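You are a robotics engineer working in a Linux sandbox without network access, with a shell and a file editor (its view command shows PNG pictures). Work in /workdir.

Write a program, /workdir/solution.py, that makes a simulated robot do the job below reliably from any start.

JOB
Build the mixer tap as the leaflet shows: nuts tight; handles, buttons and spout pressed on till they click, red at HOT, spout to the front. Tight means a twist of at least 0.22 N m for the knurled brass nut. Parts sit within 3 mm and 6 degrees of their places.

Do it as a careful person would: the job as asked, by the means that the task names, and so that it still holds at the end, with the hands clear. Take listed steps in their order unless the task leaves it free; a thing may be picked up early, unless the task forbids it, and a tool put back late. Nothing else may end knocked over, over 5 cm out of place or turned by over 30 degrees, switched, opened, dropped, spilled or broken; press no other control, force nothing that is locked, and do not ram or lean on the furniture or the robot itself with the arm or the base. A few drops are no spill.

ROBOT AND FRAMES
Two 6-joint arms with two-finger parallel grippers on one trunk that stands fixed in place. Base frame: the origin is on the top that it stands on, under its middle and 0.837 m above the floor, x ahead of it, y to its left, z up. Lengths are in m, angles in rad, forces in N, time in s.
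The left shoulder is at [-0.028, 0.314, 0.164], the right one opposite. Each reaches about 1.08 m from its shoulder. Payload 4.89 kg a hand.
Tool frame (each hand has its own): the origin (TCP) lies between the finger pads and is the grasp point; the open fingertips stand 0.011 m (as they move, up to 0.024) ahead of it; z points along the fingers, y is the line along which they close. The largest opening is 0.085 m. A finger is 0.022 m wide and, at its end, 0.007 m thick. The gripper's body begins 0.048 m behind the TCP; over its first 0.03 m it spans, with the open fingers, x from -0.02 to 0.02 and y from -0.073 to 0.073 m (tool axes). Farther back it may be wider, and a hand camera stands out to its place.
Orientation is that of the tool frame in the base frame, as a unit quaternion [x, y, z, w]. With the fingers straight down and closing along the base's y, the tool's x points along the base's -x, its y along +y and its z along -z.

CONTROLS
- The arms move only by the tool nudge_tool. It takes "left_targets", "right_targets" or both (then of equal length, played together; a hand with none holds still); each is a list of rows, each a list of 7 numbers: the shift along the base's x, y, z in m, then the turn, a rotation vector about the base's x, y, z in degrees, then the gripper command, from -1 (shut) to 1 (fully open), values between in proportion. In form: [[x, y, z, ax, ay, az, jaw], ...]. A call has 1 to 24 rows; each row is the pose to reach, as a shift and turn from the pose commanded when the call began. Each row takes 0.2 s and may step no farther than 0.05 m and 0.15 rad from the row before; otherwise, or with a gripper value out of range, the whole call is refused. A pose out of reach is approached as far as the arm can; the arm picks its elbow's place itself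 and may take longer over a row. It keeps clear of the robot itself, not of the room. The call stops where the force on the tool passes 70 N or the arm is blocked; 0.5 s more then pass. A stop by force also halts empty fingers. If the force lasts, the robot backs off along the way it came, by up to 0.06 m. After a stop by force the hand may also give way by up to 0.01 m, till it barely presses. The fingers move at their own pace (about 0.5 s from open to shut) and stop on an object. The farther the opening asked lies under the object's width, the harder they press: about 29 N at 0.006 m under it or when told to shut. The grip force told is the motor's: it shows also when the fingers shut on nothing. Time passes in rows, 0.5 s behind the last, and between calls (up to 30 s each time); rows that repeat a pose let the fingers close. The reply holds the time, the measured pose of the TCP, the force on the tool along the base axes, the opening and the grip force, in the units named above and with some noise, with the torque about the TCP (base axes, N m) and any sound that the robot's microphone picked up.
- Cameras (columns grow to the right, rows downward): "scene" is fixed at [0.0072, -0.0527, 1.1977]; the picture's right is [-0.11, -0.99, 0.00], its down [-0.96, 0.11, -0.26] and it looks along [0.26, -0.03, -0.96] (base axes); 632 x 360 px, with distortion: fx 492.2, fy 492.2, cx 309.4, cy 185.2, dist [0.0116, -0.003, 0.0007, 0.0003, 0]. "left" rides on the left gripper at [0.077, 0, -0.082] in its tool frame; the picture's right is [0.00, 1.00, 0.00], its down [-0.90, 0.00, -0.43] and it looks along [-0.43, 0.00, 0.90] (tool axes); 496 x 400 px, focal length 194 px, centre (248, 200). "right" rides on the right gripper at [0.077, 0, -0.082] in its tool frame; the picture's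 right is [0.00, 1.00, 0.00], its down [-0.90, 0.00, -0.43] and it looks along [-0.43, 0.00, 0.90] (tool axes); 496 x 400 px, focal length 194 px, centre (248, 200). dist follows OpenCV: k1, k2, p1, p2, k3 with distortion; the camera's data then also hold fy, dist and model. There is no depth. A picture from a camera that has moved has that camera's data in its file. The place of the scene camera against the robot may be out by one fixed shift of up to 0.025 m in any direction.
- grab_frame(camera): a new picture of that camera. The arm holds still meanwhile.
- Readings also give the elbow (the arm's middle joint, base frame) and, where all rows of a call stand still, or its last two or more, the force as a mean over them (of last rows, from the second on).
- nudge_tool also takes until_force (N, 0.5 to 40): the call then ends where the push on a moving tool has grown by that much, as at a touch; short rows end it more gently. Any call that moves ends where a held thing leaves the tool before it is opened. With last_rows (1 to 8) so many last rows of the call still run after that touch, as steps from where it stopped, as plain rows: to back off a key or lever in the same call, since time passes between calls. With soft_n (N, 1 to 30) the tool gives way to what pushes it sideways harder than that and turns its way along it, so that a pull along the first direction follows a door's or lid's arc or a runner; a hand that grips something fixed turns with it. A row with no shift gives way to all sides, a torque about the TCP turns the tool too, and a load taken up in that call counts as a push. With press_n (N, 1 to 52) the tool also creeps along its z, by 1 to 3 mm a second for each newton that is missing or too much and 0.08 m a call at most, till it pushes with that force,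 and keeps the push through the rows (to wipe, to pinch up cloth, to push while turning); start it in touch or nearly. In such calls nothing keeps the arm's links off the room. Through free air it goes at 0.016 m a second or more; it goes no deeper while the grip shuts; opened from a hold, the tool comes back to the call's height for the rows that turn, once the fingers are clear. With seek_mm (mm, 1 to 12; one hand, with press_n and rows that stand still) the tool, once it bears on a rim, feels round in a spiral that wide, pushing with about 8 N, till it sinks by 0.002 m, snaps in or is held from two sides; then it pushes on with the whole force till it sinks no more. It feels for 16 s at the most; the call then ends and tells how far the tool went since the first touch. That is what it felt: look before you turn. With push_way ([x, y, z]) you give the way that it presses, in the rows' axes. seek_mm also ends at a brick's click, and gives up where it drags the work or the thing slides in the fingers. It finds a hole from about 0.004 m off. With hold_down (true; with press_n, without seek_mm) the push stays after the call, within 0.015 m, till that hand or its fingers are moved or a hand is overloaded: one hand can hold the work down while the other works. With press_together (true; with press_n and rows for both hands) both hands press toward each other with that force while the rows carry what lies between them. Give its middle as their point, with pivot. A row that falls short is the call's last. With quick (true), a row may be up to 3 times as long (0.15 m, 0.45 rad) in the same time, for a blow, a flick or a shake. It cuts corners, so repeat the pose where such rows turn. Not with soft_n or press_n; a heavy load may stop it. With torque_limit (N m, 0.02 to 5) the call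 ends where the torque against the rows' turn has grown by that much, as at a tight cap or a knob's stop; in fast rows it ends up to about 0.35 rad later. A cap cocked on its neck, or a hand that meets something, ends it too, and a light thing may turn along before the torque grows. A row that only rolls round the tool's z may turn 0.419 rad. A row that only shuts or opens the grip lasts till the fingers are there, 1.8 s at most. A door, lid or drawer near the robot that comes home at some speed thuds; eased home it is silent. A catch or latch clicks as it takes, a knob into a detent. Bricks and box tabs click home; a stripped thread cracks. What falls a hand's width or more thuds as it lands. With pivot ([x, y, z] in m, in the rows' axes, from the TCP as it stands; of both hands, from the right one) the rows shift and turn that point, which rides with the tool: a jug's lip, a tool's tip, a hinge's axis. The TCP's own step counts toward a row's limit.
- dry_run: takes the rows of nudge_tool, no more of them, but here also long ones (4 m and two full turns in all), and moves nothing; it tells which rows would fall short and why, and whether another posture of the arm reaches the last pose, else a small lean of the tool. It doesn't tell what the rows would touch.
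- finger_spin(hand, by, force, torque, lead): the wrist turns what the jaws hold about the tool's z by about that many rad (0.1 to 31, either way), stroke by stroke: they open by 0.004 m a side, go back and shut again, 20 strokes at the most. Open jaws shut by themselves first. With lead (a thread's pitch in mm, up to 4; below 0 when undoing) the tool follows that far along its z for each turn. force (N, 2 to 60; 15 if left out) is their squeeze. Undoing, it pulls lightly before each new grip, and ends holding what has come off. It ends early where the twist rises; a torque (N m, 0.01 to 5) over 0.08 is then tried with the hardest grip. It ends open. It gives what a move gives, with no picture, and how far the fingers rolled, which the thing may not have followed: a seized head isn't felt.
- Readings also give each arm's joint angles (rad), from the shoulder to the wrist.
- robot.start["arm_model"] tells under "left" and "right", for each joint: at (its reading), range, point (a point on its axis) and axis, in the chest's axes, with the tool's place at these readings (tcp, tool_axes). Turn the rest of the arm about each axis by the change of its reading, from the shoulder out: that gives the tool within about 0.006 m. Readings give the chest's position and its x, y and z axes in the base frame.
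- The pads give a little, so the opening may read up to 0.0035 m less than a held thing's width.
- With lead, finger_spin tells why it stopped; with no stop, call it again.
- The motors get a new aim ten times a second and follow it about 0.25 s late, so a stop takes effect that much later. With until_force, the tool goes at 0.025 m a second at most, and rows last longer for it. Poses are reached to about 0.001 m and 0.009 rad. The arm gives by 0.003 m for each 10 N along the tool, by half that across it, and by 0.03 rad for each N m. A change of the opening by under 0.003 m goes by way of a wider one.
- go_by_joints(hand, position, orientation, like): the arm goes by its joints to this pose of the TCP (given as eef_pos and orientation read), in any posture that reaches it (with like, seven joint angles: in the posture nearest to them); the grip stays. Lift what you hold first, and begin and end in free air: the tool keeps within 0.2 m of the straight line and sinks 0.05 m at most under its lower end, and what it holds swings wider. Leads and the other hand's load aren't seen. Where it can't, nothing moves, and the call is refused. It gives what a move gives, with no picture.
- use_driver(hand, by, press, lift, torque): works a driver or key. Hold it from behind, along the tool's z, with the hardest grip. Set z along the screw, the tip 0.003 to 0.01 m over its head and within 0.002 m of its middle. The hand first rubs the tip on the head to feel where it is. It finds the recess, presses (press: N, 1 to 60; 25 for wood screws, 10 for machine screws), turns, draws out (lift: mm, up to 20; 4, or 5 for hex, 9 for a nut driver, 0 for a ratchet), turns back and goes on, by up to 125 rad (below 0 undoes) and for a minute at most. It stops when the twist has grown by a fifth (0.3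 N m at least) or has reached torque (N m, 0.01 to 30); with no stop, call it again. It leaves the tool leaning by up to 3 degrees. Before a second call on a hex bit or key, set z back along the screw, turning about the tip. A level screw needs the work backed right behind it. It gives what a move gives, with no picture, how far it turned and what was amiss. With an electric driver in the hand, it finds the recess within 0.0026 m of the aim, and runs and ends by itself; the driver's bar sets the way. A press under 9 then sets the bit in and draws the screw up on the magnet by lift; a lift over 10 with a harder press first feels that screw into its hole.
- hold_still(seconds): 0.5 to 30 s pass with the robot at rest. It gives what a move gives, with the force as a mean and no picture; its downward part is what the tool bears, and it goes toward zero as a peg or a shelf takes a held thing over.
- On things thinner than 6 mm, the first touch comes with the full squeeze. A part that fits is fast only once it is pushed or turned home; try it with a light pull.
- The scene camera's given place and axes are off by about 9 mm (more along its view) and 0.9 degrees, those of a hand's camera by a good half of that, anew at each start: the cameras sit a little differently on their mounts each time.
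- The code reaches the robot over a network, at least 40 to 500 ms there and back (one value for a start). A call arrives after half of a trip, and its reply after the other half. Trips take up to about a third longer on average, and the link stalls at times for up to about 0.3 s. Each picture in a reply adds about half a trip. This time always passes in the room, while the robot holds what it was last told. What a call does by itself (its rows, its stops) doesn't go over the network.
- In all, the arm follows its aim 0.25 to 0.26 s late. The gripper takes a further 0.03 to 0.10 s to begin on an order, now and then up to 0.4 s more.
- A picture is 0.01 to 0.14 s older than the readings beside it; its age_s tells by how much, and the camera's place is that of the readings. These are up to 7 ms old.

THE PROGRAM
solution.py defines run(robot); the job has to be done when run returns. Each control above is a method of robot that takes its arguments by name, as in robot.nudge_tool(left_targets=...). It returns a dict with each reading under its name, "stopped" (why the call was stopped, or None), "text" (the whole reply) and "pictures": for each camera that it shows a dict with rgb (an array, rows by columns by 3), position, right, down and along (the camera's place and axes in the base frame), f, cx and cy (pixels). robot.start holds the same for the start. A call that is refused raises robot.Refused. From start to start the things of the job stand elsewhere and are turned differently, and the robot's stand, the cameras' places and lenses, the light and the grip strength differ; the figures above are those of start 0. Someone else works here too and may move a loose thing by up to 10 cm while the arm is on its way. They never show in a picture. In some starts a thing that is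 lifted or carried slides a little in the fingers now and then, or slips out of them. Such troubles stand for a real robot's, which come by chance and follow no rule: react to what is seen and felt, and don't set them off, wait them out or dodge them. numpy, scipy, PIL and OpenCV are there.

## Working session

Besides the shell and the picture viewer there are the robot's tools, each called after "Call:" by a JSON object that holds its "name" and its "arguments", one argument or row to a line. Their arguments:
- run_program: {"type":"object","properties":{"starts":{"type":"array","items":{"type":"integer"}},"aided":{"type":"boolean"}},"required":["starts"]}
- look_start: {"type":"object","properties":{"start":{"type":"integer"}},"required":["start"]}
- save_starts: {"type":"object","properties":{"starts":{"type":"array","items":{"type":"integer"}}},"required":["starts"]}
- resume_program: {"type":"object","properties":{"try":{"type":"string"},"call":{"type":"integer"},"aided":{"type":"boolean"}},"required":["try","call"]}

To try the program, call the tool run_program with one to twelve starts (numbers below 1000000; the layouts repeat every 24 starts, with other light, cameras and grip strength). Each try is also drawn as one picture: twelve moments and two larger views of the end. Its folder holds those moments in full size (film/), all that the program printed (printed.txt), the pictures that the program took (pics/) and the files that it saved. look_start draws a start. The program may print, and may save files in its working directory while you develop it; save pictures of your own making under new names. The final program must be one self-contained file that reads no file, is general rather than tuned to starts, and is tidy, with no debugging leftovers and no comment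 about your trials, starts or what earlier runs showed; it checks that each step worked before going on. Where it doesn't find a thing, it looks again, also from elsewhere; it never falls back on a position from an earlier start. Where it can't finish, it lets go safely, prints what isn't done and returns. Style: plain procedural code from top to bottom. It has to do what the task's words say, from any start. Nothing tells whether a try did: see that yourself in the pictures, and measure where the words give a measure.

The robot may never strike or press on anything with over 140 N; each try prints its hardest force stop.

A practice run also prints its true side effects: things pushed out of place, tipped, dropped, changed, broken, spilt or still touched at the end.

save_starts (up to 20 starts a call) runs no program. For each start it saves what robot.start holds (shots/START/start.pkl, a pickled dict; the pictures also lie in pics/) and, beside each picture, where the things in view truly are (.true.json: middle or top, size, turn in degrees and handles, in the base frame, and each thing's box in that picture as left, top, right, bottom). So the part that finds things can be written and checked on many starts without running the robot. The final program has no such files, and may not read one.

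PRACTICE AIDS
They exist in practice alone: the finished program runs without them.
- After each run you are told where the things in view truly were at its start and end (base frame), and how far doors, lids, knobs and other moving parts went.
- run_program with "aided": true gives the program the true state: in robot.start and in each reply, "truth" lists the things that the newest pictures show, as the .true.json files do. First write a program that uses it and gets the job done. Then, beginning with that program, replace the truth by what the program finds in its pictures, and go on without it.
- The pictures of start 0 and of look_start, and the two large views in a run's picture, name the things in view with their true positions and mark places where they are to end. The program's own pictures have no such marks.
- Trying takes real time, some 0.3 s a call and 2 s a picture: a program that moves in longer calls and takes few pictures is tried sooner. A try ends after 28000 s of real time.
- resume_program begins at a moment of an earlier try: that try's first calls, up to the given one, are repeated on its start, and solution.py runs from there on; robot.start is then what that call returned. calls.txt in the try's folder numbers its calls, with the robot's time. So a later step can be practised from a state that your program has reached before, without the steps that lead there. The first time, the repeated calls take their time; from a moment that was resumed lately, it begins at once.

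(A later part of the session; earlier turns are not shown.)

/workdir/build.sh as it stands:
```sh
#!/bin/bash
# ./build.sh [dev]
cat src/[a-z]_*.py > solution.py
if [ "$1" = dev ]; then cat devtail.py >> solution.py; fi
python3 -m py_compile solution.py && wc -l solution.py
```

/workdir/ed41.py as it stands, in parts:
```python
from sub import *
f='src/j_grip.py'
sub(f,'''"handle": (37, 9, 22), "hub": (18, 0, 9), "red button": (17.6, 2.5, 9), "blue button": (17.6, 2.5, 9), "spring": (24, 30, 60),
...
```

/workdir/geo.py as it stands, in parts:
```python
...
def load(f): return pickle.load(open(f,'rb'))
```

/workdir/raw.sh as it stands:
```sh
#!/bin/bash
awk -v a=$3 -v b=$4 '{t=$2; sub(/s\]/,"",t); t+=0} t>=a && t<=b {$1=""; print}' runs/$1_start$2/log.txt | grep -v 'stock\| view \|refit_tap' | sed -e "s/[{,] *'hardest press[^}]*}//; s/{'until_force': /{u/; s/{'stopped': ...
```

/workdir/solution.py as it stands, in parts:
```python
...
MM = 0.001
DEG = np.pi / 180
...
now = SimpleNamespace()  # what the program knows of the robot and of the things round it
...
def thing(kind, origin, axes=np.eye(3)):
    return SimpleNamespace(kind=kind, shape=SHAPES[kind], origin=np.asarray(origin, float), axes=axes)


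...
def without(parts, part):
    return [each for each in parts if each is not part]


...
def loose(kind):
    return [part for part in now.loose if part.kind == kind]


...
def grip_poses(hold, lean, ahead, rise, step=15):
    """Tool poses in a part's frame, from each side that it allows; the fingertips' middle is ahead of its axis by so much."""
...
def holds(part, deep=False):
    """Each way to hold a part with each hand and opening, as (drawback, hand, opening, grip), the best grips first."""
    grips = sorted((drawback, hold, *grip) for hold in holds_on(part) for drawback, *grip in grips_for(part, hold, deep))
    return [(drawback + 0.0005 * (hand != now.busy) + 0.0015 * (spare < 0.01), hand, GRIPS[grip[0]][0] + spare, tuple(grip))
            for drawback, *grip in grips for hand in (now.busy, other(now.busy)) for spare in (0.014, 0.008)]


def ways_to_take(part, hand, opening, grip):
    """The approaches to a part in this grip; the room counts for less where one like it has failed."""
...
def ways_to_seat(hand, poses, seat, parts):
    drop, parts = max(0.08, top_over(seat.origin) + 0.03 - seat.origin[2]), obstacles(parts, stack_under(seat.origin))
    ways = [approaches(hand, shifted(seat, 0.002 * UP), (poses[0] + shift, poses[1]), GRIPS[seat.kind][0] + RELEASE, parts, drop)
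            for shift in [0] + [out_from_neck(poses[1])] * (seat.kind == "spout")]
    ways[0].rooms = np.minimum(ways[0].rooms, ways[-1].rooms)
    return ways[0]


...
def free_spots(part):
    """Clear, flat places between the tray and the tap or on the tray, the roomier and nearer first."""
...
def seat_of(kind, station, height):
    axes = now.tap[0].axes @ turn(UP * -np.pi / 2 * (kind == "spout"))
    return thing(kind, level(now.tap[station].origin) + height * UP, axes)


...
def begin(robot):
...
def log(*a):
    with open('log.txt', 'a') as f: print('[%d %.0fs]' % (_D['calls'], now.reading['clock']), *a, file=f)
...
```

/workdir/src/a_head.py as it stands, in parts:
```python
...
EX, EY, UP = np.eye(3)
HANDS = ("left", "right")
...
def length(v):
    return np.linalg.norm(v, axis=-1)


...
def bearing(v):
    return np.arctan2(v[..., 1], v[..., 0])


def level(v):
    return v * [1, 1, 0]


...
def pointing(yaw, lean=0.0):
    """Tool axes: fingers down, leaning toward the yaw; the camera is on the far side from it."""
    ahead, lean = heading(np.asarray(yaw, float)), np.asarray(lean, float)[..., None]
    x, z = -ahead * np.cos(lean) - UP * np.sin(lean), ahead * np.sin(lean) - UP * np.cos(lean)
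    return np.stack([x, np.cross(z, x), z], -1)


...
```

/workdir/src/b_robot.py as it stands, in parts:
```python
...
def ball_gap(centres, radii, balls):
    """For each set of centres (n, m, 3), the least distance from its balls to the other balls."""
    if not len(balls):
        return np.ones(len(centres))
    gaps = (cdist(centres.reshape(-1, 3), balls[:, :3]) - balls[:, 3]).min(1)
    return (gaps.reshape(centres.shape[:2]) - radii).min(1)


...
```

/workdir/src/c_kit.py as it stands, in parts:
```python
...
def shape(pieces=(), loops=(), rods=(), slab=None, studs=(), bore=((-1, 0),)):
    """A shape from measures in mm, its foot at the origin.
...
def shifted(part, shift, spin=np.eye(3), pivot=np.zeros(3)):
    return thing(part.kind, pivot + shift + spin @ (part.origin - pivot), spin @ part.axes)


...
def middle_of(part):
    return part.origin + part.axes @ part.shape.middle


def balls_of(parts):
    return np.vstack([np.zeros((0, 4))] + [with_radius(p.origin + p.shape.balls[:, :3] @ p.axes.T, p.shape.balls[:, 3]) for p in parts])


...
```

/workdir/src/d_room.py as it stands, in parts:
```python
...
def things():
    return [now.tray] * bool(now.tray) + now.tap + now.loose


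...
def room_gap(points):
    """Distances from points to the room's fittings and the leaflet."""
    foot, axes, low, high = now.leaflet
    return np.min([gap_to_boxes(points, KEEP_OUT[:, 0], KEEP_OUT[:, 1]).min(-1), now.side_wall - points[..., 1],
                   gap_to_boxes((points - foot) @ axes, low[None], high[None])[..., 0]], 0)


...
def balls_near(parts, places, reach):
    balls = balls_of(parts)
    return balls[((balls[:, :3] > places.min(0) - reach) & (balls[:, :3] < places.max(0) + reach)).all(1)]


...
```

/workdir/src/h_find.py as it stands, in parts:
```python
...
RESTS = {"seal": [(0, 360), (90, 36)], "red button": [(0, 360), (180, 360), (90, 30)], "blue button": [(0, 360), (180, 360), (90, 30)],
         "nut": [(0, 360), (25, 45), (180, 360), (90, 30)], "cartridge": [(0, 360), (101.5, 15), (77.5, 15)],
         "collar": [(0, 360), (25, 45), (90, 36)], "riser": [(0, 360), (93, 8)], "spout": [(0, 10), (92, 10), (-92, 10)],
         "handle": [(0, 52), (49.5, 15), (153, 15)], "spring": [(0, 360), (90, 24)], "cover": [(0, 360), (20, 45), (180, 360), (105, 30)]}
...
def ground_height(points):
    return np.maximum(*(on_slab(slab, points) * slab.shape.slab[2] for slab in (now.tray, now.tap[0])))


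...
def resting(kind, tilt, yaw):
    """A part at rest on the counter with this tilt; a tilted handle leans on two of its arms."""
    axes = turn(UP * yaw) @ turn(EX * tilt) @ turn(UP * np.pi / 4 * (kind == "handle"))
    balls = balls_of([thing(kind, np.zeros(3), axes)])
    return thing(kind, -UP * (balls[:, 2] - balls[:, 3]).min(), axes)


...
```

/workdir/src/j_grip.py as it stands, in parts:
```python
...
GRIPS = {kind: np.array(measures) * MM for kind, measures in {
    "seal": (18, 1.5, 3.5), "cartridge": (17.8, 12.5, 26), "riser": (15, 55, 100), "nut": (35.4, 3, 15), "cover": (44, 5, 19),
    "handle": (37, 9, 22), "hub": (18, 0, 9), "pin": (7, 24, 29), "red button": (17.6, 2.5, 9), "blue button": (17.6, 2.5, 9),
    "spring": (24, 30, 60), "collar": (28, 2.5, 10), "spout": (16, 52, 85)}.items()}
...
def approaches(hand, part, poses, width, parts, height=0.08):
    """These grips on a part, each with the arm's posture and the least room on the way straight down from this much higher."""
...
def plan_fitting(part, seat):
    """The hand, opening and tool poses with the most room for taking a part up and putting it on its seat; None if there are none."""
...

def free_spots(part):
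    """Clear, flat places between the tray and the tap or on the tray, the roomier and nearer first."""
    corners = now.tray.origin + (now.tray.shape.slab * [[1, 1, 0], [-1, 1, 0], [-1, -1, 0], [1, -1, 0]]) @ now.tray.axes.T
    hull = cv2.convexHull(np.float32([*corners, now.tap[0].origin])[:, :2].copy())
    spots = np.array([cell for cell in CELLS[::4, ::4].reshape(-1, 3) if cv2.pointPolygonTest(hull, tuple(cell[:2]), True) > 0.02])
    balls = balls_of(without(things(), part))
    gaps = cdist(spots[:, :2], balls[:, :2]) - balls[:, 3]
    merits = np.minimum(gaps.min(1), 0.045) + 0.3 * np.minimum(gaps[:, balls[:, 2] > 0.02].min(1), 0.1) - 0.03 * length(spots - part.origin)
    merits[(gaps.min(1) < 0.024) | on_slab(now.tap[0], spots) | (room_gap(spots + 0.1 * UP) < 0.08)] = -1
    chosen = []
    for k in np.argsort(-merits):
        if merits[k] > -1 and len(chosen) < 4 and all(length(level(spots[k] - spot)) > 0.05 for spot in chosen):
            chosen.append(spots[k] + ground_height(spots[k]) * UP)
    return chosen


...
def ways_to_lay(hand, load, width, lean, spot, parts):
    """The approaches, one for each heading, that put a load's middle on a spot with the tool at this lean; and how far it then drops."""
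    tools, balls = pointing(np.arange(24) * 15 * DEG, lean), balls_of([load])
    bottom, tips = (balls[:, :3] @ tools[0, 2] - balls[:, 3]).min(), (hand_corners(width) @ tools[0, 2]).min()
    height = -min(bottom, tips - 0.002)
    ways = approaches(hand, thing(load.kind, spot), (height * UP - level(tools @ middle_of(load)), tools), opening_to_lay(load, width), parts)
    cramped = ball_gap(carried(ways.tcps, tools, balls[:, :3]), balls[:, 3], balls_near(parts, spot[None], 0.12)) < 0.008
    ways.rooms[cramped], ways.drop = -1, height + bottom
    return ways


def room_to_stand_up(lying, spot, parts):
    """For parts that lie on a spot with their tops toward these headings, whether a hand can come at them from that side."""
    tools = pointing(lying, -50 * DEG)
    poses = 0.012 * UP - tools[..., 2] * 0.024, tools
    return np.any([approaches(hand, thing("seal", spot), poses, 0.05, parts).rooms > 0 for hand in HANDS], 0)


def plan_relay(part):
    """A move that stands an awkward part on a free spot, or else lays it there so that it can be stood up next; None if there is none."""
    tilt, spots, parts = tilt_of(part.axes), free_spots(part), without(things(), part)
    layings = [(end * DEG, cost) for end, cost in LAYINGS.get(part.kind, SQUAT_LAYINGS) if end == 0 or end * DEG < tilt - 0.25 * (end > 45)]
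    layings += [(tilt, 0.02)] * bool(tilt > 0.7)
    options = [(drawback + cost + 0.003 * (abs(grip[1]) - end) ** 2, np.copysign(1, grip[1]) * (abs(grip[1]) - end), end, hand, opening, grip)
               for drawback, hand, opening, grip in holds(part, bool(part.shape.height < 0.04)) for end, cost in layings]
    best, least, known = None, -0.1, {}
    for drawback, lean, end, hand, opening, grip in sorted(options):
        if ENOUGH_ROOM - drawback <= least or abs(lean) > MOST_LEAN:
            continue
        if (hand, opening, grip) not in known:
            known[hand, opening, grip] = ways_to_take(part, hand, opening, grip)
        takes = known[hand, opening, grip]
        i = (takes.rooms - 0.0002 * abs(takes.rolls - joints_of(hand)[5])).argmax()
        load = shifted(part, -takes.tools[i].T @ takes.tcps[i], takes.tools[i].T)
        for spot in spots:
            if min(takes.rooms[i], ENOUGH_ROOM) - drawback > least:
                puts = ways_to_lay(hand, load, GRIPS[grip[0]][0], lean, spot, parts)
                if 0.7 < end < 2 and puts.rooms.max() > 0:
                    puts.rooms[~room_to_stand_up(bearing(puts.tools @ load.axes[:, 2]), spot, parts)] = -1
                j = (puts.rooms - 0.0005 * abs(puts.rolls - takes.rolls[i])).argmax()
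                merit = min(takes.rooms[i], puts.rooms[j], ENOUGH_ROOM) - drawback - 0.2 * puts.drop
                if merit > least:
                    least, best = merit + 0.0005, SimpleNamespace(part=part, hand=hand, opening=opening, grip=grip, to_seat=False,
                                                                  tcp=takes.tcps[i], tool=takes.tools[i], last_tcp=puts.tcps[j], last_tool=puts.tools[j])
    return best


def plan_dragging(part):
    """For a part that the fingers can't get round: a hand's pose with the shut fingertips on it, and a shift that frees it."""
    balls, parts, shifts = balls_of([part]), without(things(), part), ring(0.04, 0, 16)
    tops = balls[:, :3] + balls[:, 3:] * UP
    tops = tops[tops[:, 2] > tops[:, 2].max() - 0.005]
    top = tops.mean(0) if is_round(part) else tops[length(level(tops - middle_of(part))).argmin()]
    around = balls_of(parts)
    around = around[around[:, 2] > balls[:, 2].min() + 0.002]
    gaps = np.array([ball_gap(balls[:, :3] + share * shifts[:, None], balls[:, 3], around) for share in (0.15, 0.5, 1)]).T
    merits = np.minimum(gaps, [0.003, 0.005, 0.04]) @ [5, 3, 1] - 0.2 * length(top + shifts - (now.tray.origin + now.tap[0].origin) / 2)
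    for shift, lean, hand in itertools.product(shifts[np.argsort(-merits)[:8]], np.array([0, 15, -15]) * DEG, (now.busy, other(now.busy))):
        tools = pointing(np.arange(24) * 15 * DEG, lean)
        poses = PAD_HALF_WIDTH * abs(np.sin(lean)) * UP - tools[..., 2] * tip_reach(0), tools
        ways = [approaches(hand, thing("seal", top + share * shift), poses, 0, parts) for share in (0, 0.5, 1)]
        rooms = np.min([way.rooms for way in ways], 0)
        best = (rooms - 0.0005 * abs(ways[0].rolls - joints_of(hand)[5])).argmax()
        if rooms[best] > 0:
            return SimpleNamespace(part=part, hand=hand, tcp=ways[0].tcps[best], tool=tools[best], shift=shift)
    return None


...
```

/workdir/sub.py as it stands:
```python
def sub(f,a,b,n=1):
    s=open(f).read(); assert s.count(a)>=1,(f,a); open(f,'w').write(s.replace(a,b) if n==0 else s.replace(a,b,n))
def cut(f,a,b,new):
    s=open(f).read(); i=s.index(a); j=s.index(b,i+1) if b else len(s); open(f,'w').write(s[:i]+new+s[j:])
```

View /workdir/runs/041_start861/film.png

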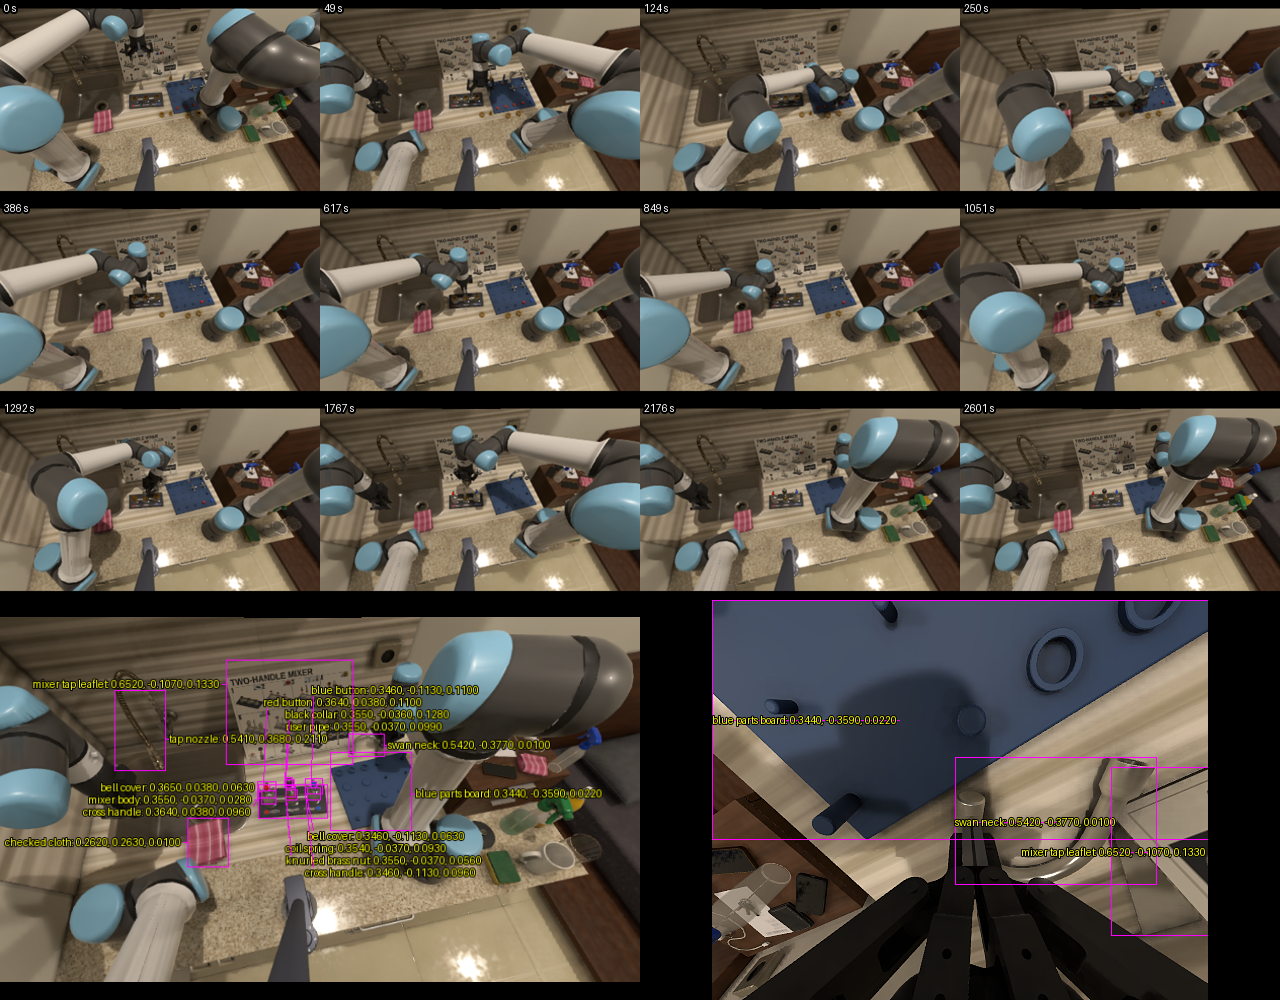

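```bash
cd /workdir && cat src/d_room.py | sed -n 1,76p && cat > t98.py <<'E'
import sys,pickle,time,glob,os,re
G={}; exec(compile(open('solution.py').read().split('# ---- development only')[0],'solution.py','exec'),G); globals().update({k:v for k,v in G.items() if k!='__name__'})
np.set_printoptions(precision=1,suppress=True,linewidth=200)
def state(d,mark,k=0):
    L=open(d+'/log.txt').read()
    n=re.findall(r'view (s\d+_\w+)',mark.join(L.split(mark)[:k+1]))[-1]; D=pickle.load(open(f'{d}/{n}.pkl','rb'))
    begin(SimpleNamespace(start=D['read'])); P=[thing(*x) for x in D['things']]; now.tray,now.tap,now.loose=P[0],P[1:1+D['ntap']],P[1+D['ntap']:]; now.leaflet=D['leaflet']; now.busy=n.split('_')[1]; now.side_wall=max(.55,now.tray.origin[1]+1)
if __name__=='__main__':
  L=open('runs/041_start861/log.txt').read(); k0=L.split('DRAG')[0].count('closer')
  for k in (k0,k0+1,k0+3):
    state('runs/041_start861','closer',k); p=loose('spout')[0]; print(p.origin/MM,'z',p.axes[:,2],'x',p.axes[:,0],'spots',np.array(free_spots(p))/MM)
    seat=seat_of('spout',2,.134); seen={}
    for dr,h,o,g in holds(p):
        key=(h,round(g[1]/DEG)); t=ways_to_take(p,h,o,g).rooms; s=ways_to_seat(h,grip_poses(*g),seat,without(things(),p)).rooms
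        seen[key]=np.maximum(seen.get(key,-1),[t,s])
    for key in sorted(seen):
        if seen[key].max()>0: print('  ',key,*np.maximum(seen[key]/MM,0))
E
python3 t98.py
```

```text
# ---------------------------------------------------------------- room to move

# Space that the arms keep out of, as low and high corners: wall, wall cupboards, the sink's tap, the counter's end and its bottles.
KEEP_OUT = np.array([[(0.68, -2, -1), (2, 2, 2)], [(0.36, -2, 0.64), (2, 2, 2)], [(0.48, 0.2, -1), (2, 0.5, 0.4)],
                     [(-0.15, -2, -1), (2, -0.77, 0.26)], [(-0.15, -2, -1), (0.135, -0.62, 0.26)]])
NEAREST_SIDE_WALL, SIDE_WALL_TO_TRAY = 0.55, 1.0  # the tray stands at the counter's other end
LEAFLET_LEAN, LEAFLET_LENGTH, LEAFLET_WIDTH = 36 * DEG, 0.328, 0.42
TRAVEL_FLOOR, CARRY_FLOOR, TRAVEL_GAP = 0.062, 0.008, 0.018


def things():
    return [now.tray] * bool(now.tray) + now.tap + now.loose


def travel_floor():
    """The height that a hand travels over: above the small parts, but low with a load; and above any part whose place is not known."""
    return max([CARRY_FLOOR if now.load else TRAVEL_FLOOR] + [SHAPES[kind].height + 0.025 for kind in RESTS if missing(kind)])


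def leaflet_block(foot, width):
    return foot, turn(EY * LEAFLET_LEAN), np.array([-0.004, -width / 2, 0]), np.array([0.2, width / 2, LEAFLET_LENGTH])


def room_gap(points):
    """Distances from points to the room's fittings and the leaflet."""
    foot, axes, low, high = now.leaflet
    return np.min([gap_to_boxes(points, KEEP_OUT[:, 0], KEEP_OUT[:, 1]).min(-1), now.side_wall - points[..., 1],
                   gap_to_boxes((points - foot) @ axes, low[None], high[None])[..., 0]], 0)


def ground_gap(points, parts):
    """Distances from points to the counter and the slabs on it. Height is well known, so it counts threefold."""
    stretch = np.array([1, 1, 3])
    gaps = [3 * points[..., 2]]
    for part in parts:
        if part.shape.slab is not None:
            high = part.shape.slab[None] * stretch
            gaps.append(gap_to_boxes((points - part.origin) @ part.axes * stretch, -high, high)[..., 0])
    return np.min(gaps, 0)


def carried(tcp, tool, points):
    return tcp[:, None] + np.einsum("nij,mj->nmi", tool, points)


def balls_near(parts, places, reach):
    balls = balls_of(parts)
    return balls[((balls[:, :3] > places.min(0) - reach) & (balls[:, :3] < places.max(0) + reach)).all(1)]


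def scene_gaps(hand, joints, width, parts):
    """How near the hand and the arm come to these things and the room: a row for each way to meet them, a column for each posture."""
    chain, tool = arm_chain(hand, joints)
    tcp, outer = chain[:, -1], ARM_BALLS[:, 0] > 0
    corners, arm, radii = carried(tcp, tool, hand_corners(width)), arm_balls(chain)[:, outer], ARM_BALLS[outer, 2]
    return [hand_gap(tcp, tool, width, balls_near(parts, tcp, 0.17)), ground_gap(corners, parts).min(1),
            room_gap(corners[:, ::2]).min(1), (np.minimum(room_gap(arm), arm[..., 2] - 0.015) - radii).min(1),
            ball_gap(arm[:, -14:], radii[-14:] + 0.005, balls_of(parts)[::9])]


def travel_gaps(hand, joints):
    """As scene_gaps, with further rows for the robot itself, for the load and, last, for the travel floor."""
    width = max(now.jaw[hand], width_of(hand))
    tcp, tool = tool_pose(hand, joints)
    to_robot, lowest = robot_gap(hand, joints, width, joints_of(other(hand))), carried(tcp, tool, hand_corners(width))[..., 2].min(1)
    gaps = scene_gaps(hand, joints, width, things()) + [np.where(to_robot > -0.004, 1, to_robot)]
    if now.load:
        balls = balls_of([now.load])
        balls = balls[::1 + len(balls) // 45]
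        load = carried(tcp, tool, balls[:, :3])
        gaps += [ball_gap(load, balls[:, 3], balls_near(things(), tcp, 0.17)), (room_gap(load) - balls[:, 3]).min(1),
                 ball_gap(load, balls[:, 3], trunk_balls())]
        lowest = np.minimum(lowest, load[..., 2].min(1))
    return np.minimum(gaps + [lowest - travel_floor()], TRAVEL_GAP)
[ 484.6 -308.6   12.6] z [ 0.6 -0.8 -0.1] x [-0.8 -0.6  0.2] spots [[ 338. -276.   10.]
 [ 422. -432.   10.]
 [ 398. -276.   10.]
 [ 278. -180.    0.]]
   ('left', -60) [0. 0. 0. 0.] [10. 10.  0. 10.]
   ('left', -45) [0. 0. 0. 0.] [10. 10. 10. 10.]
   ('left', -35) [0. 0. 0. 0.] [10. 10. 10. 10.]
   ('left', 35) [0. 0. 0. 0.] [10. 10. 10. 10.]
   ('left', 45) [0. 0. 0. 0.] [10. 10. 10. 10.]
   ('left', 60) [0. 0. 0. 0.] [10. 10. 10. 10.]
   ('left', 75) [0. 0. 0. 0.] [ 0.  0.  0. 10.]
   ('left', 105) [0.  0.  7.2 0. ] [0. 0. 0. 0.]
   ('left', 120) [0.  0.  3.2 0. ] [0. 0. 0. 0.]
   ('right', -120) [0.  0.  0.  3.2] [0. 0. 0. 0.]
   ('right', -105) [0.  0.  0.  7.2] [0. 0. 0. 0.]
   ('right', -90) [0.  0.  0.  4.6] [0. 0. 0. 0.]
   ('right', -75) [0. 0. 0. 6.] [0.  6.9 0.  0. ]
   ('right', -60) [0. 0. 0. 0.] [10. 10. 10. 10.]
   ('right', -45) [0. 0. 0. 0.] [10. 10. 10. 10.]
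   ('right', -35) [0. 0. 0. 0.] [10. 10. 10. 10.]
   ('right', 35) [0. 0. 0. 0.] [10. 10. 10. 10.]
   ('right', 45) [0. 0. 0. 0.] [10. 10. 10. 10.]
   ('right', 60) [0. 0. 0. 0.] [10. 10. 10. 10.]
   ('right', 75) [0. 0. 6. 0.] [0.  0.  8.1 0. ]
   ('right', 90) [0.  0.  4.6 0. ] [0. 0. 0. 0.]
   ('right', 105) [0.  0.  7.2 0. ] [0. 0. 0. 0.]
   ('right', 120) [0.  0.  3.2 0. ] [0. 0. 0. 0.]
[ 519.5 -309.2   12.6] z [ 0.5 -0.9 -0.1] x [-0.9 -0.5  0.2] spots [[ 422. -432.   10.]
 [ 338. -276.   10.]
 [ 398. -276.   10.]
 [ 278. -180.    0.]]
   ('left', -60) [0. 0. 0. 0.] [10. 10.  0. 10.]
   ('left', -45) [0. 0. 0. 0.] [10. 10. 10. 10.]
   ('left', -35) [0. 0. 0. 0.] [10. 10. 10. 10.]
   ('left', 35) [0. 0. 0. 0.] [10. 10. 10. 10.]
   ('left', 45) [0. 0. 0. 0.] [10. 10. 10. 10.]
   ('left', 60) [0. 0. 0. 0.] [10. 10. 10. 10.]
   ('left', 75) [0. 0. 0. 0.] [ 0.  0.  0. 10.]
   ('right', -90) [0. 0. 0. 4.] [0. 0. 0. 0.]
   ('right', -75) [0. 0. 0. 0.] [0.  6.9 0.  0. ]
   ('right', -60) [0. 0. 0. 0.] [10. 10. 10. 10.]
   ('right', -45) [0. 0. 0. 0.] [10. 10. 10. 10.]
   ('right', -35) [0. 0. 0. 0.] [10. 10. 10. 10.]
   ('right', 35) [0. 0. 0. 0.] [10. 10. 10. 10.]
   ('right', 45) [0. 0. 0. 0.] [10. 10. 10. 10.]
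   ('right', 60) [0. 0. 0. 0.] [10. 10. 10. 10.]
   ('right', 75) [0. 0. 0. 0.] [0.  0.  8.1 0. ]
   ('right', 90) [0. 0. 4. 0.] [0. 0. 0. 0.]
[ 519.2 -298.2   16.3] z [ 0.7 -0.7 -0.1] x [-0.7 -0.7  0.1] spots [[ 422. -432.   10.]
 [ 338. -276.   10.]
 [ 398. -276.   10.]
 [ 278. -180.    0.]]
   ('left', -60) [0. 0. 0. 0.] [10. 10.  0. 10.]
   ('left', -45) [0. 0. 0. 0.] [10. 10. 10. 10.]
   ('left', -35) [0. 0. 0. 0.] [10. 10. 10. 10.]
   ('left', 35) [0. 0. 0. 0.] [10. 10. 10. 10.]
   ('left', 45) [0. 0. 0. 0.] [10. 10. 10. 10.]
   ('left', 60) [0. 0. 0. 0.] [10. 10. 10. 10.]
   ('left', 75) [0. 0. 0. 0.] [ 0.  0.  0. 10.]
   ('right', -75) [0. 0. 0. 0.] [0.  6.9 0.  0. ]
   ('right', -60) [0. 0. 0. 0.] [10. 10. 10. 10.]
   ('right', -45) [0. 0. 0. 0.] [10. 10. 10. 10.]
   ('right', -35) [0. 0. 0. 0.] [10. 10. 10. 10.]
   ('right', 35) [0. 0. 0. 0.] [10. 10. 10. 10.]
   ('right', 45) [0. 0. 0. 0.] [10. 10. 10. 10.]
   ('right', 60) [0. 0. 0. 0.] [10. 10. 10. 10.]
   ('right', 75) [0. 0. 0. 0.] [0.  0.  8.1 0. ]
```

```bash
cd /workdir && grep -n "def resting" -A16 src/*.py | cut -d- -f3- ; grep -n "^RESTS" -A7 src/h_find.py; grep -n "^CELLS" src/*.py; cat > t99.py <<'E'
from t98 import *
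rng=np.random.default_rng(int(sys.argv[1])); out=[]
for d in sys.argv[2:]:
    if '===== spout' not in open(d+'/log.txt').read(): continue
    res=[]
    for n in range(5):
        state(d,'===== spout'); home=loose('spout')[0].origin; seat=seat_of('spout',2,.134); now.loose=[]
        D=pickle.load(open(f'{d}/'+re.findall(r'view (s\d+_\w+)',open(d+'/log.txt').read().split('surveyed')[1])[0]+'.pkl','rb')); now.clear=[x[1] for x in D['things'][5:]]
        for _ in range(300):
            c=level(home+(seat.origin-home)*rng.uniform(0,0.9))+level(rng.normal(0,0.05,3))
            p=resting('spout',RESTS['spout'][rng.integers(len(RESTS['spout']))][0]*DEG,rng.uniform(0,6.28)); p=shifted(p,c-level(middle_of(p))); b=balls_of([p])
            p=shifted(p,ground_height(b[:,:3]).max()*UP); b=balls_of([p])
            if ball_gap(b[None,:,:3],b[:,3],balls_of(things()))[0]>-0.002 and (room_gap(b[:,:3])-b[:,3]).min()>0: break
        now.loose=[p]; t=time.time()
        if plan_fitting(p,seat): res.append('F'); continue
        a=plan_relay(p)
        if a:
            q=shifted(shifted(p,-a.tool.T@a.tcp,a.tool.T),a.last_tcp,a.last_tool); now.loose=[q]
            res.append('R'+('F' if plan_fitting(q,seat) else 'x'))
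        else:
            can=any(ways_to_take(p,h,o,g).rooms.max()>0 for _,h,o,g in holds(p) if abs(abs(g[1])-1.57)<.6)
            res.append('none%s%s'%('(takeable)'*can,np.round(middle_of(p)[:2]/MM)))
    print(d[-3:],*res,flush=True)
E
python3 t99.py 0 runs/041_start* > /tmp/a.txt & python3 t99.py 1 runs/040_start* > /tmp/b.txt; wait; cat /tmp/a.txt /tmp/b.txt
```

```text
src/h_find.py:179:def resting(kind, tilt, yaw):
    """A part at rest on the counter with this tilt; a tilted handle leans on two of its arms."""
    axes = turn(UP * yaw) @ turn(EX * tilt) @ turn(UP * np.pi / 4 * (kind == "handle"))
    balls = balls_of([thing(kind, np.zeros(3), axes)])
    return thing(kind, -UP * (balls[:, 2] - balls[:, 3]).min(), axes)


def colour_match(views, part):
    points = balls_of([part])[:, :3]
    if is_round(part):
        points += 0.25 * (middle_of(part) - points)
    seen = [likeness(view, sample(view.planes, project(view, points)[None])[0], part.kind)[in_sight(view, points)] for view in views]
    return np.concatenate(seen + [[0]]).mean()


def is_round(part):
    return not part.shape.rods
23:RESTS = {"seal": [(0, 360), (90, 36)], "red button": [(0, 360), (180, 360), (90, 30)], "blue button": [(0, 360), (180, 360), (90, 30)],
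24-         "nut": [(0, 360), (25, 45), (180, 360), (90, 30)], "cartridge": [(0, 360), (101.5, 15), (77.5, 15)],
25-         "collar": [(0, 360), (25, 45), (90, 36)], "riser": [(0, 360), (93, 8)], "spout": [(0, 10), (92, 10), (-92, 10)],
26-         "handle": [(0, 52), (49.5, 15), (153, 15)], "spring": [(0, 360), (90, 24)], "cover": [(0, 360), (20, 45), (180, 360), (105, 30)]}
27-HOLE_SHADE = 0.32
28-ON_PEDESTALS, REVERSIBLE = ("seal", "red button", "blue button"), ("seal", "collar", "spring")
29-LEAST_LIKENESS = {"seal": (0.6, 0.4), "red button": (0.6, 0.3), "blue button": (0.5, 0.25), "nut": (0.58, 0.3), "cartridge": (0.45, 0.35),
30-                  "collar": (0.55, 0.25), "riser": (0.46, 0.35), "spout": (0.45, 0.5), "handle": (0.39, 0.6), "spring": (0.44, 0.65),
src/h_find.py:13:CELLS = np.array([[(x, y, 0.0) for y in np.arange(-0.72, 0.27, 0.003)] for x in np.arange(-0.07, 0.68, 0.003)])
840 F F F RF F
842 none(takeable)[ 367. -294.] none[ 414. -287.] F F F
843 F F F F F
844 F F F F none(takeable)[ 397. -230.]
847 F F F F F
851 RF F F F F
855 none(takeable)[ 346. -307.] F F F F
856 Rx F F F Rx
858 F F F F none[ 335. -132.]
859 F F F F none(takeable)[ 376. -383.]
861 F F F F F
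863 F F F F F
721 F F F F none(takeable)[ 396. -186.]
725 F none(takeable)[ 398. -228.] F F F
726 F F F F F
728 F RF F RF F
729 F F F F F
730 F F F F F
733 none(takeable)[ 322. -244.] F F F F
734 F F F F F
736 Rx Rx F F none[267.  -3.]
737 F F F F F
```

```bash
cd /workdir && python3 - <<'E'
from sub import *
f='src/j_grip.py'
cut(f,'def room_to_stand_up(','def plan_relay(','''def room_to_stand_up(load, puts, spot, parts):
    """For each of these ways to lay a load on its side, whether a hand can then come at it from the side of its top."""
    width, low, top = GRIPS[load.kind]
    tools = pointing(bearing(puts.tools @ load.axes[:, 2]), -50 * DEG)
    held = puts.tcps + puts.tools @ (load.origin + load.axes[:, 2] * (low + top) / 2)
    poses = level(held - spot) + 0.012 * UP - tools[..., 2] * 0.024, tools
    return np.any([approaches(hand, thing("seal", spot), poses, width + 0.014, parts).rooms > 0 for hand in HANDS], 0)


''')
sub(f,'room_to_stand_up(bearing(puts.tools @ load.axes[:, 2]), spot, parts)','room_to_stand_up(load, puts, spot, parts)')
sub(f,'''    balls = balls_of(without(things(), part))
    gaps = cdist(spots[:, :2], balls[:, :2]) - balls[:, 3]
    merits = np.minimum(gaps.min(1), 0.045) +''','''    balls = in_the_way(part, balls_of(without(things(), part)))
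    gaps = cdist(spots[:, :2], balls[:, :2]) - balls[:, 3]
    merits = np.minimum(gaps.min(1), max(0.045, part.shape.size)) +''')
sub(f,'''def free_spots(part):''','''def in_the_way(part, balls):
    """Those balls that a part can't be set down on: all of them, but a spout can lie across low rims."""
    return balls[balls[:, 2] > 0.017] if part.kind == "spout" else balls


def free_spots(part):''')
sub(f,'balls_near(parts, spot[None], 0.12)) < 0.008','in_the_way(load, balls_near(parts, spot[None], 0.12))) < 0.008')
sub(f,'''    merits = np.minimum(gaps, [0.003, 0.005, 0.04]) @ [5, 3, 1] - 0.2 * length(top + shifts - (now.tray.origin + now.tap[0].origin) / 2)
''','''    merits = np.minimum(gaps, [0.003, 0.005, 0.04]) @ [5, 3, 1] - 0.2 * length(top + shifts - (now.tray.origin + now.tap[0].origin) / 2)
    merits += np.minimum(room_gap(balls[:, :3] + shifts[:, None]).min(1), 0.05)
''')
E
./build.sh dev; grep -n "def ball_gap" -A8 src/b_robot.py; python3 t99.py 0 runs/041_start* > /tmp/a.txt & python3 t99.py 1 runs/040_start* > /tmp/b.txt; wait; cat /tmp/a.txt /tmp/b.txt | grep -v "F F F F F"; python3 - <<'E'
from t98 import *
L=open('runs/041_start861/log.txt').read(); k0=L.split('DRAG')[0].count('closer')
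for k in (k0,k0+1,k0+3,k0+7):
    state('runs/041_start861','closer',k); p=loose('spout')[0]; t=time.time(); a=plan_relay(p); print(k,a and (a.hand,a.grip,a.last_tcp/MM),time.time()-t)
    if a:
        q=shifted(shifted(p,-a.tool.T@a.tcp,a.tool.T),a.last_tcp,a.last_tool); now.loose=[q]; b=plan_fitting(q,seat_of('spout',2,.134)); print(b and (b.hand,b.grip,b.merit))
    else: a=plan_dragging(p); print(a and a.shift/MM)
E
```

```text
2242 solution.py
123:def ball_gap(centres, radii, balls):
124-    """For each set of centres (n, m, 3), the least distance from its balls to the other balls."""
125-    if not len(balls):
126-        return np.ones(len(centres))
127-    gaps = (cdist(centres.reshape(-1, 3), balls[:, :3]) - balls[:, 3]).min(1)
128-    return (gaps.reshape(centres.shape[:2]) - radii).min(1)
129-
130-
131-def robot_gap(hand, joints, width, other_joints):
840 F F F RF F
842 RF none[ 414. -287.] F F F
844 F F F F RF
856 Rx F F F Rx
858 F F F F none[ 335. -132.]
859 F F F F RF
721 F F F F RF
725 F RF F F F
728 F RF F RF F
736 Rx Rx F F none[267.  -3.]
22 ('right', ('spout', np.float64(1.5707963267948966), np.float64(0.0035), np.float64(0.0)), array([ 496.1, -253.5,   41.8])) 0.1894853115081787
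('right', ('spout', np.float64(1.0471975511965976), np.float64(0.0), np.float64(0.0)), np.float64(0.003446149996441384))
23 ('right', ('spout', np.float64(1.5707963267948966), np.float64(0.0035), np.float64(0.003)), array([ 496.9, -256.4,   41.6])) 0.5610489845275879
('right', ('spout', np.float64(1.0471975511965976), np.float64(0.0), np.float64(0.0)), np.float64(0.0034461499964413616))
25 None 1.1876373291015625
[-37.  -15.3   0. ]
29 None 1.5408334732055664
[ 28.3 -28.3   0. ]
```

```bash
cd /workdir && f(){ ./raw.sh 041 $1 $2 $3 200 | grep -v "colour\|   view" | cut -c1-200; }; echo 843; f 843 1191 1206; f 843 1227 1262; echo 858; grep -n "plan handle" runs/041_start858/log.txt | cut -c1-150; t=$(grep -m1 "plan handle" runs/041_start858/log.txt | sed 's/.* \([0-9]*\)s\].*/\1/'); echo $t
```

```text
843
1191s] shows_seated True handle 1 score 0.40 dz -0.2 col 0.83
1191s] PLACED handle TRUTH-est [-0.3 -0.4 -0.5] tilt 0 yaw 3.0
1191s] ===== handle 3
1191s] plan pin R lean 0 [0. 0.] open 21 tilt 0 [385.3 -471. 10. ] world -0 -0 ('RELAY' array([338.  -372.  57.9]))
1194s] R 9 [385.5 -470.7 105.6] F [-0.6 0.0 -0.2] w 0.0211
1195s] closer [-0.3 0.3 0. ] TRUTH-est [-0. -0.3 0.5] tilt 0 yaw -81.0
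1196s] R 1 [385.5 -470.5 105.6] F [-0.8 0.4 -0.2] w 0.0211
1199s] R 10 {u5} [384.9 -470.7 67. ] F [0.2 0.7 -0.2] w 0.0211
1200s] R 3 {u5} [384.8 -470.8 58.6] F [0.4 0.0 -0.7] w 0.0211
1201s] R 2 [384.8 -471. 57.5] F [-0.2 0.3 -0.2] w 0.0211
1202s] R 2 [384.9 -470.8 58.2] F [-0.1 0.3 2.1] w 0.0135
1203s] R 2 [384.9 -470.8 58.1] F [-0.3 0.1 0.2] w 0.0232
1204s] R 2 [385. -470.8 107.3] F [-0.2 0.1 -0.8] w 0.0232
1204s] TROUBLE the fingers did not get the handle
1204s] LOOK ROUND [385. -470.7 24.5]
1205s] R 2 [401.5 -507.4 165.9] F [-0.1 -0.2 -0.3] w 0.0232
1227s] nearest (('handle' 385 -471 24 0) 'TRUTH-est [0.1 -0.1 0.5] tilt 0 yaw -80.0')
1227s] ===== handle 3
1227s] plan pin R lean 0 [0. 0.] open 21 tilt 0 [384.9 -470.9 10. ] world -0 -0 ('RELAY' array([338.  -372.  57.9]))
1231s] R 10 [384.7 -470.6 105.2] F [-0.5 1.2 0.8] w 0.0208
1232s] closer [0.1 0.2 0. ] TRUTH-est [-0. -0.3 0.5] tilt 0 yaw -80.0
1233s] R 1 [384.6 -470.6 105.4] F [-0.5 0.3 0.9] w 0.0208
1235s] R 10 {u5} [385.2 -470.9 67.4] F [-0.4 0.3 -0.2] w 0.0208
1236s] R 3 {u5} [385.2 -471.2 58.8] F [-0.2 -0.1 0.8] w 0.0208
1237s] R 2 [385.2 -470.9 57.7] F [0.0 -0.7 -0.9] w 0.0208
1239s] R 2 [384.8 -470.5 58.5] F [1.5 0.1 3.3] w 0.0089
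1240s] R 5 [385.4 -470. 78. ] F [0.4 0.0 -0.8] w 0.0089
1240s] load [-0.4 0. 48.5] [0.0019 -0. -1. ] w 8.9
1240s] SET DOWN handle [338. -372. 57.9]
1241s] R 1 [385.4 -469.9 93.8] F [0.2 0.0 -0.2] w 0.0089
1243s] R 6 [337.4 -371.7 81.3] F [-0.7 -0.3 -0.7] w 0.0089
1244s] R 4 {u3} [337.9 -372.4 65.7] F [0.4 0.2 -0.7] w 0.0089 foot [-8.1 -172. 17.2]
1247s] R 14 {u3} [338.2 -372.3 58.5] F [0.5 -0.2 -0.3] w 0.0089 foot [-7.8 -171.9 10. ] TOUCH9
1248s] R 1 [338.2 -372.3 58.5] F [-0.4 0.3 0.3] w 0.0089
1249s] R 2 [338.2 -372.3 58.5] F [1.3 -0.4 -0.5] w 0.0556
1250s] R 2 [337.8 -371.2 107. ] F [0.4 -0.8 -0.5] w 0.0556
1250s] LOOK ROUND [338.5 -372.5 24.5]
1251s] R 2 [299.1 -362.3 150.2] F [0.0 -0.4 -0.3] w 0.0556
1256s] R 14 [328.4 -411.3 150. ] F [0.7 0.3 0.0] w 0.0556
1261s] R 19 [343.8 -360.7 150.5] F [0.6 0.3 0.3] w 0.0556
858
780:[645 1106s] plan handle right lean 0 [0. 0.] open 51 tilt 0 [ 377.4 -491.3   10. ] world -0 -0 seat
910:[767 1294s] plan handle right lean 0 [0. 0.] open 51 tilt 0 [ 263.8 -230.9    0. ] world -0 -0 seat
948:[794 1331s] plan handle right lean 0 [0. 0.] open 51 tilt 0 [ 377.3 -570.4   10. ] world -0 -0 seat
1106
```

```bash
cd /workdir && sed -i 's/"pin": (7, 24, 29)/"pin": (9, 24.8, 29)/' src/j_grip.py; f(){ ./raw.sh 041 $1 $2 $3 200 | grep -v "colour\|   view" | cut -c1-160; }; f 858 1106 1160; f 858 1160 1258 | grep "{p" | awk '{printf "%s | ", $0}' | sed 's/[0-9]*s\] R 6 {p10.0} \[[^]]*\] //g; s/w 0.0[0-9]* //g' | cut -c1-1800; echo; f 858 1294 1331 | grep "closer\|load\|guide\|foot"
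```

```text
1106s] shows_seated True cover 1 score 0.55 dz 0.8 col 0.83
1106s] PLACED cover TRUTH-est [0.6 0.1 0. ] tilt 0 yaw 90.0
1106s] ===== handle 1
1106s] plan handle R lean 0 [0. 0.] open 51 tilt 0 [377.4 -491.3 10. ] world -0 -0 seat
1111s] L 18 [270.2 328.9 279.3] F [0.0 -0.2 0.0] w 0.0526
1113s] R 1 [-426.3 -682.9 342.8] F [0.6 1.1 0.4] w 0.0508
1118s] R 24 [353.8 -623. 277.7] F [0.1 0.8 1.3] w 0.0508
1121s] R 8 [377.7 -491.9 104.2] F [-1.2 0.1 -0.6] w 0.0508
1122s] closer [0.5 -0.2 0. ] TRUTH-est [-0.8 0.5 0.5] tilt 0 yaw -90.0
1123s] R 1 [377.7 -492.4 104.4] F [-0.4 0.7 -0.8] w 0.0508
1126s] R 14 {u5} [377.4 -492.4 51.5] F [-0.2 0.3 0.6] w 0.0508
1127s] R 3 {u5} [377.7 -491.6 41.7] F [-0.4 0.0 0.2] w 0.0508
1128s] R 2 [377.7 -491.6 41.8] F [0.1 0.6 0.1] w 0.0508
1130s] R 2 [377.8 -491.5 41.9] F [-0.1 0.6 0.9] w 0.0355
1131s] R 4 [377.8 -490.8 62.7] F [0.1 -0.1 -1.1] w 0.0355
1131s] load [-0. 0. 31.9] [-0.0008 -0. -1. ] w 35.5
1132s] R 1 [377.7 -490. 86.1] F [0.0 0.0 -0.6] w 0.0355
1138s] R 24 [307.2 -51. 195.9] F [-0.1 0.1 -1.1] w 0.0355
1140s] R 4 [262.6 -19.8 150.7] F [-0.4 0.0 -0.7] w 0.035
1141s] refit_load False [0. 0. 0.] turn [0. 0. 0.] TRUTH-est [0.4 -0.2 0.4] tilt 10 yaw -42.0
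1141s] guide 0.60 socket top-socket [0. 0. 0.]
1143s] R 3 [233.6 -21.7 156.7] F [0.0 -0.4 -1.9] w 0.035
1144s] R 4 {u5} [233.9 -20.9 145.5] F [-0.7 0.1 -1.3] w 0.035 foot [1.2 0.9 113.6]
1146s] R 4 {u3.5} [232.3 -21. 136.3] F [0.9 0.1 -0.2] w 0.035 foot [-0.3 0.8 104.4]
1147s] R 2 [232.4 -21. 136.5] F [0.0 -0.2 0.1] w 0.035
1148s] R 2 [233.4 -21.4 136.5] F [-0.2 0.2 -0.5] w 0.035
1149s] R 2 [233.3 -21.4 135.3] F [0.2 0.3 0.8] w 0.035
1150s] R 2 [233.4 -21.4 135.1] F [0.3 -0.1 -1.6] w 0.035
1151s] R 24 {u3.5} [233.6 -21.3 132.9] F [-1.2 0.7 0.6] w 0.035 foot [0.7 0.6 101. ] TOUCH4
1153s] R 6 {p10.0} [233.7 -21.2 132.8] F [-0.9 1.4 9.8] w 0.035 foot [0.8 0.8 100.9]
1154s] R 3 [233.1 -22.2 134.6] F [-0.7 0.5 -1.2] w 0.035
1155s] R 24 {u3.5} [233.3 -22.1 133. ] F [-0.2 -0.2 0.4] w 0.035 foot [0.5 -0.5 101.1] TOUCH4
1157s] R 6 {p10.0} [233.6 -21.6 132.8] F [-0.5 0.3 9.5] w 0.035 foot [0.9 0.2 100.9]
1158s] R 3 [233.5 -21.3 134.5] F [0.2 0.7 -1.1] w 0.035
1160s] R 24 {u3.5} [232.7 -20.8 133.1] F [0.1 0.2 -0.7] w 0.035 foot [-0.1 0.8 101.2] TOUCH4
F [-0.4 0.8 10.3] foot [-0. 0.9 101.1] | F [-1.6 1.1 7.5] foot [-0.3 -0.8 101. ] | F [-0.5 1.2 10.4] foot [0.7 1.4 100.8] | F [-1.1 -1.6 10.7] foot [-1.2 0.4 100.7] | F [-0.8 -1.4 11.7] foot [2. 0.2 101.1] | F [-0.6 0.6 10.4] foot [-0.3 1.3 100.8] | F [-0.7 1.4 8.8] foot [-1.6 -1. 101.1] | F [-0.1 1.2 10.1] foot [2. 1.3 100.9] | F [-1.8 -0.8 7.5] foot [-1.3 1.3 100.9] | F [-0.9 -1.4 9.1] foot [0.5 -1.4 101.2] | F [1.5 3.8 0.5] foot [-0.2 2.8 96. ] | F [-1.6 -3.1 7.7] foot [-0.1 2.6 90.7] | F [-2.7 -4.7 7.7] foot [-0. 2.7 90.6] | F [-3.0 -5.6 9.0] foot [-0.1 2.6 90.5] | F [-3.6 1.6 7.6] foot [0. 2.6 90.3] | F [-7.0 -6.2 8.6] foot [0.2 2.6 89.9] | F [1.9 -5.0 7.0] foot [-0.1 2.5 90.4] | F [-7.8 1.6 9.0] foot [-0. 2.7 90.2] | F [-5.8 -7.3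 9.6] foot [-0. 2.7 90.3] | F [-8.1 1.7 8.9] foot [-0. 2.6 90.9] | F [-12.2 -1.6 8.8] foot [0.1 2.6 90.8] | F [-2.9 -6.1 11.2] foot [0.1 2.7 90.5] | F [-10.3 4.5 7.9] foot [0.3 2.6 90.4] | F [-8.2 -9.3 8.0] foot [0.2 2.7 90.4] | 

1296s] closer [0.6 0.2 -0. ] TRUTH-est [-0.4 -0.3 0.5] tilt 0 yaw -75.0
1309s] load [0.1 0. 32.6] [0.0037 -0. -1. ] w 35.6
1314s] refit_load False [0. 0. 0.] turn [0. 0. 0.] TRUTH-est [0.2 -0.3 -0.2] tilt 0 yaw -43.0
1314s] guide 0.55 socket top-socket [0. 0. 0.]
1318s] R 4 {u5} [232.1 -21.2 145.1] F [0.6 0.5 -1.2] w 0.0356 foot [-0.5 0.4 112.5]
1319s] R 3 {u3.5} [232.6 -21.5 136.2] F [0.5 -0.1 -0.9] w 0.0356 foot [-0. 0.1 103.6]
1324s] R 24 {u3.5} [232.6 -21.4 113.9] F [0.7 1.0 -5.2] w 0.0356 foot [-0.1 -0. 81.3] {'stopped': 'stopped in row 21 (right hand): touch' 'heard': 'snap'}
1324s] seated foot [-0.1 -0. 81.3] clicked True
```

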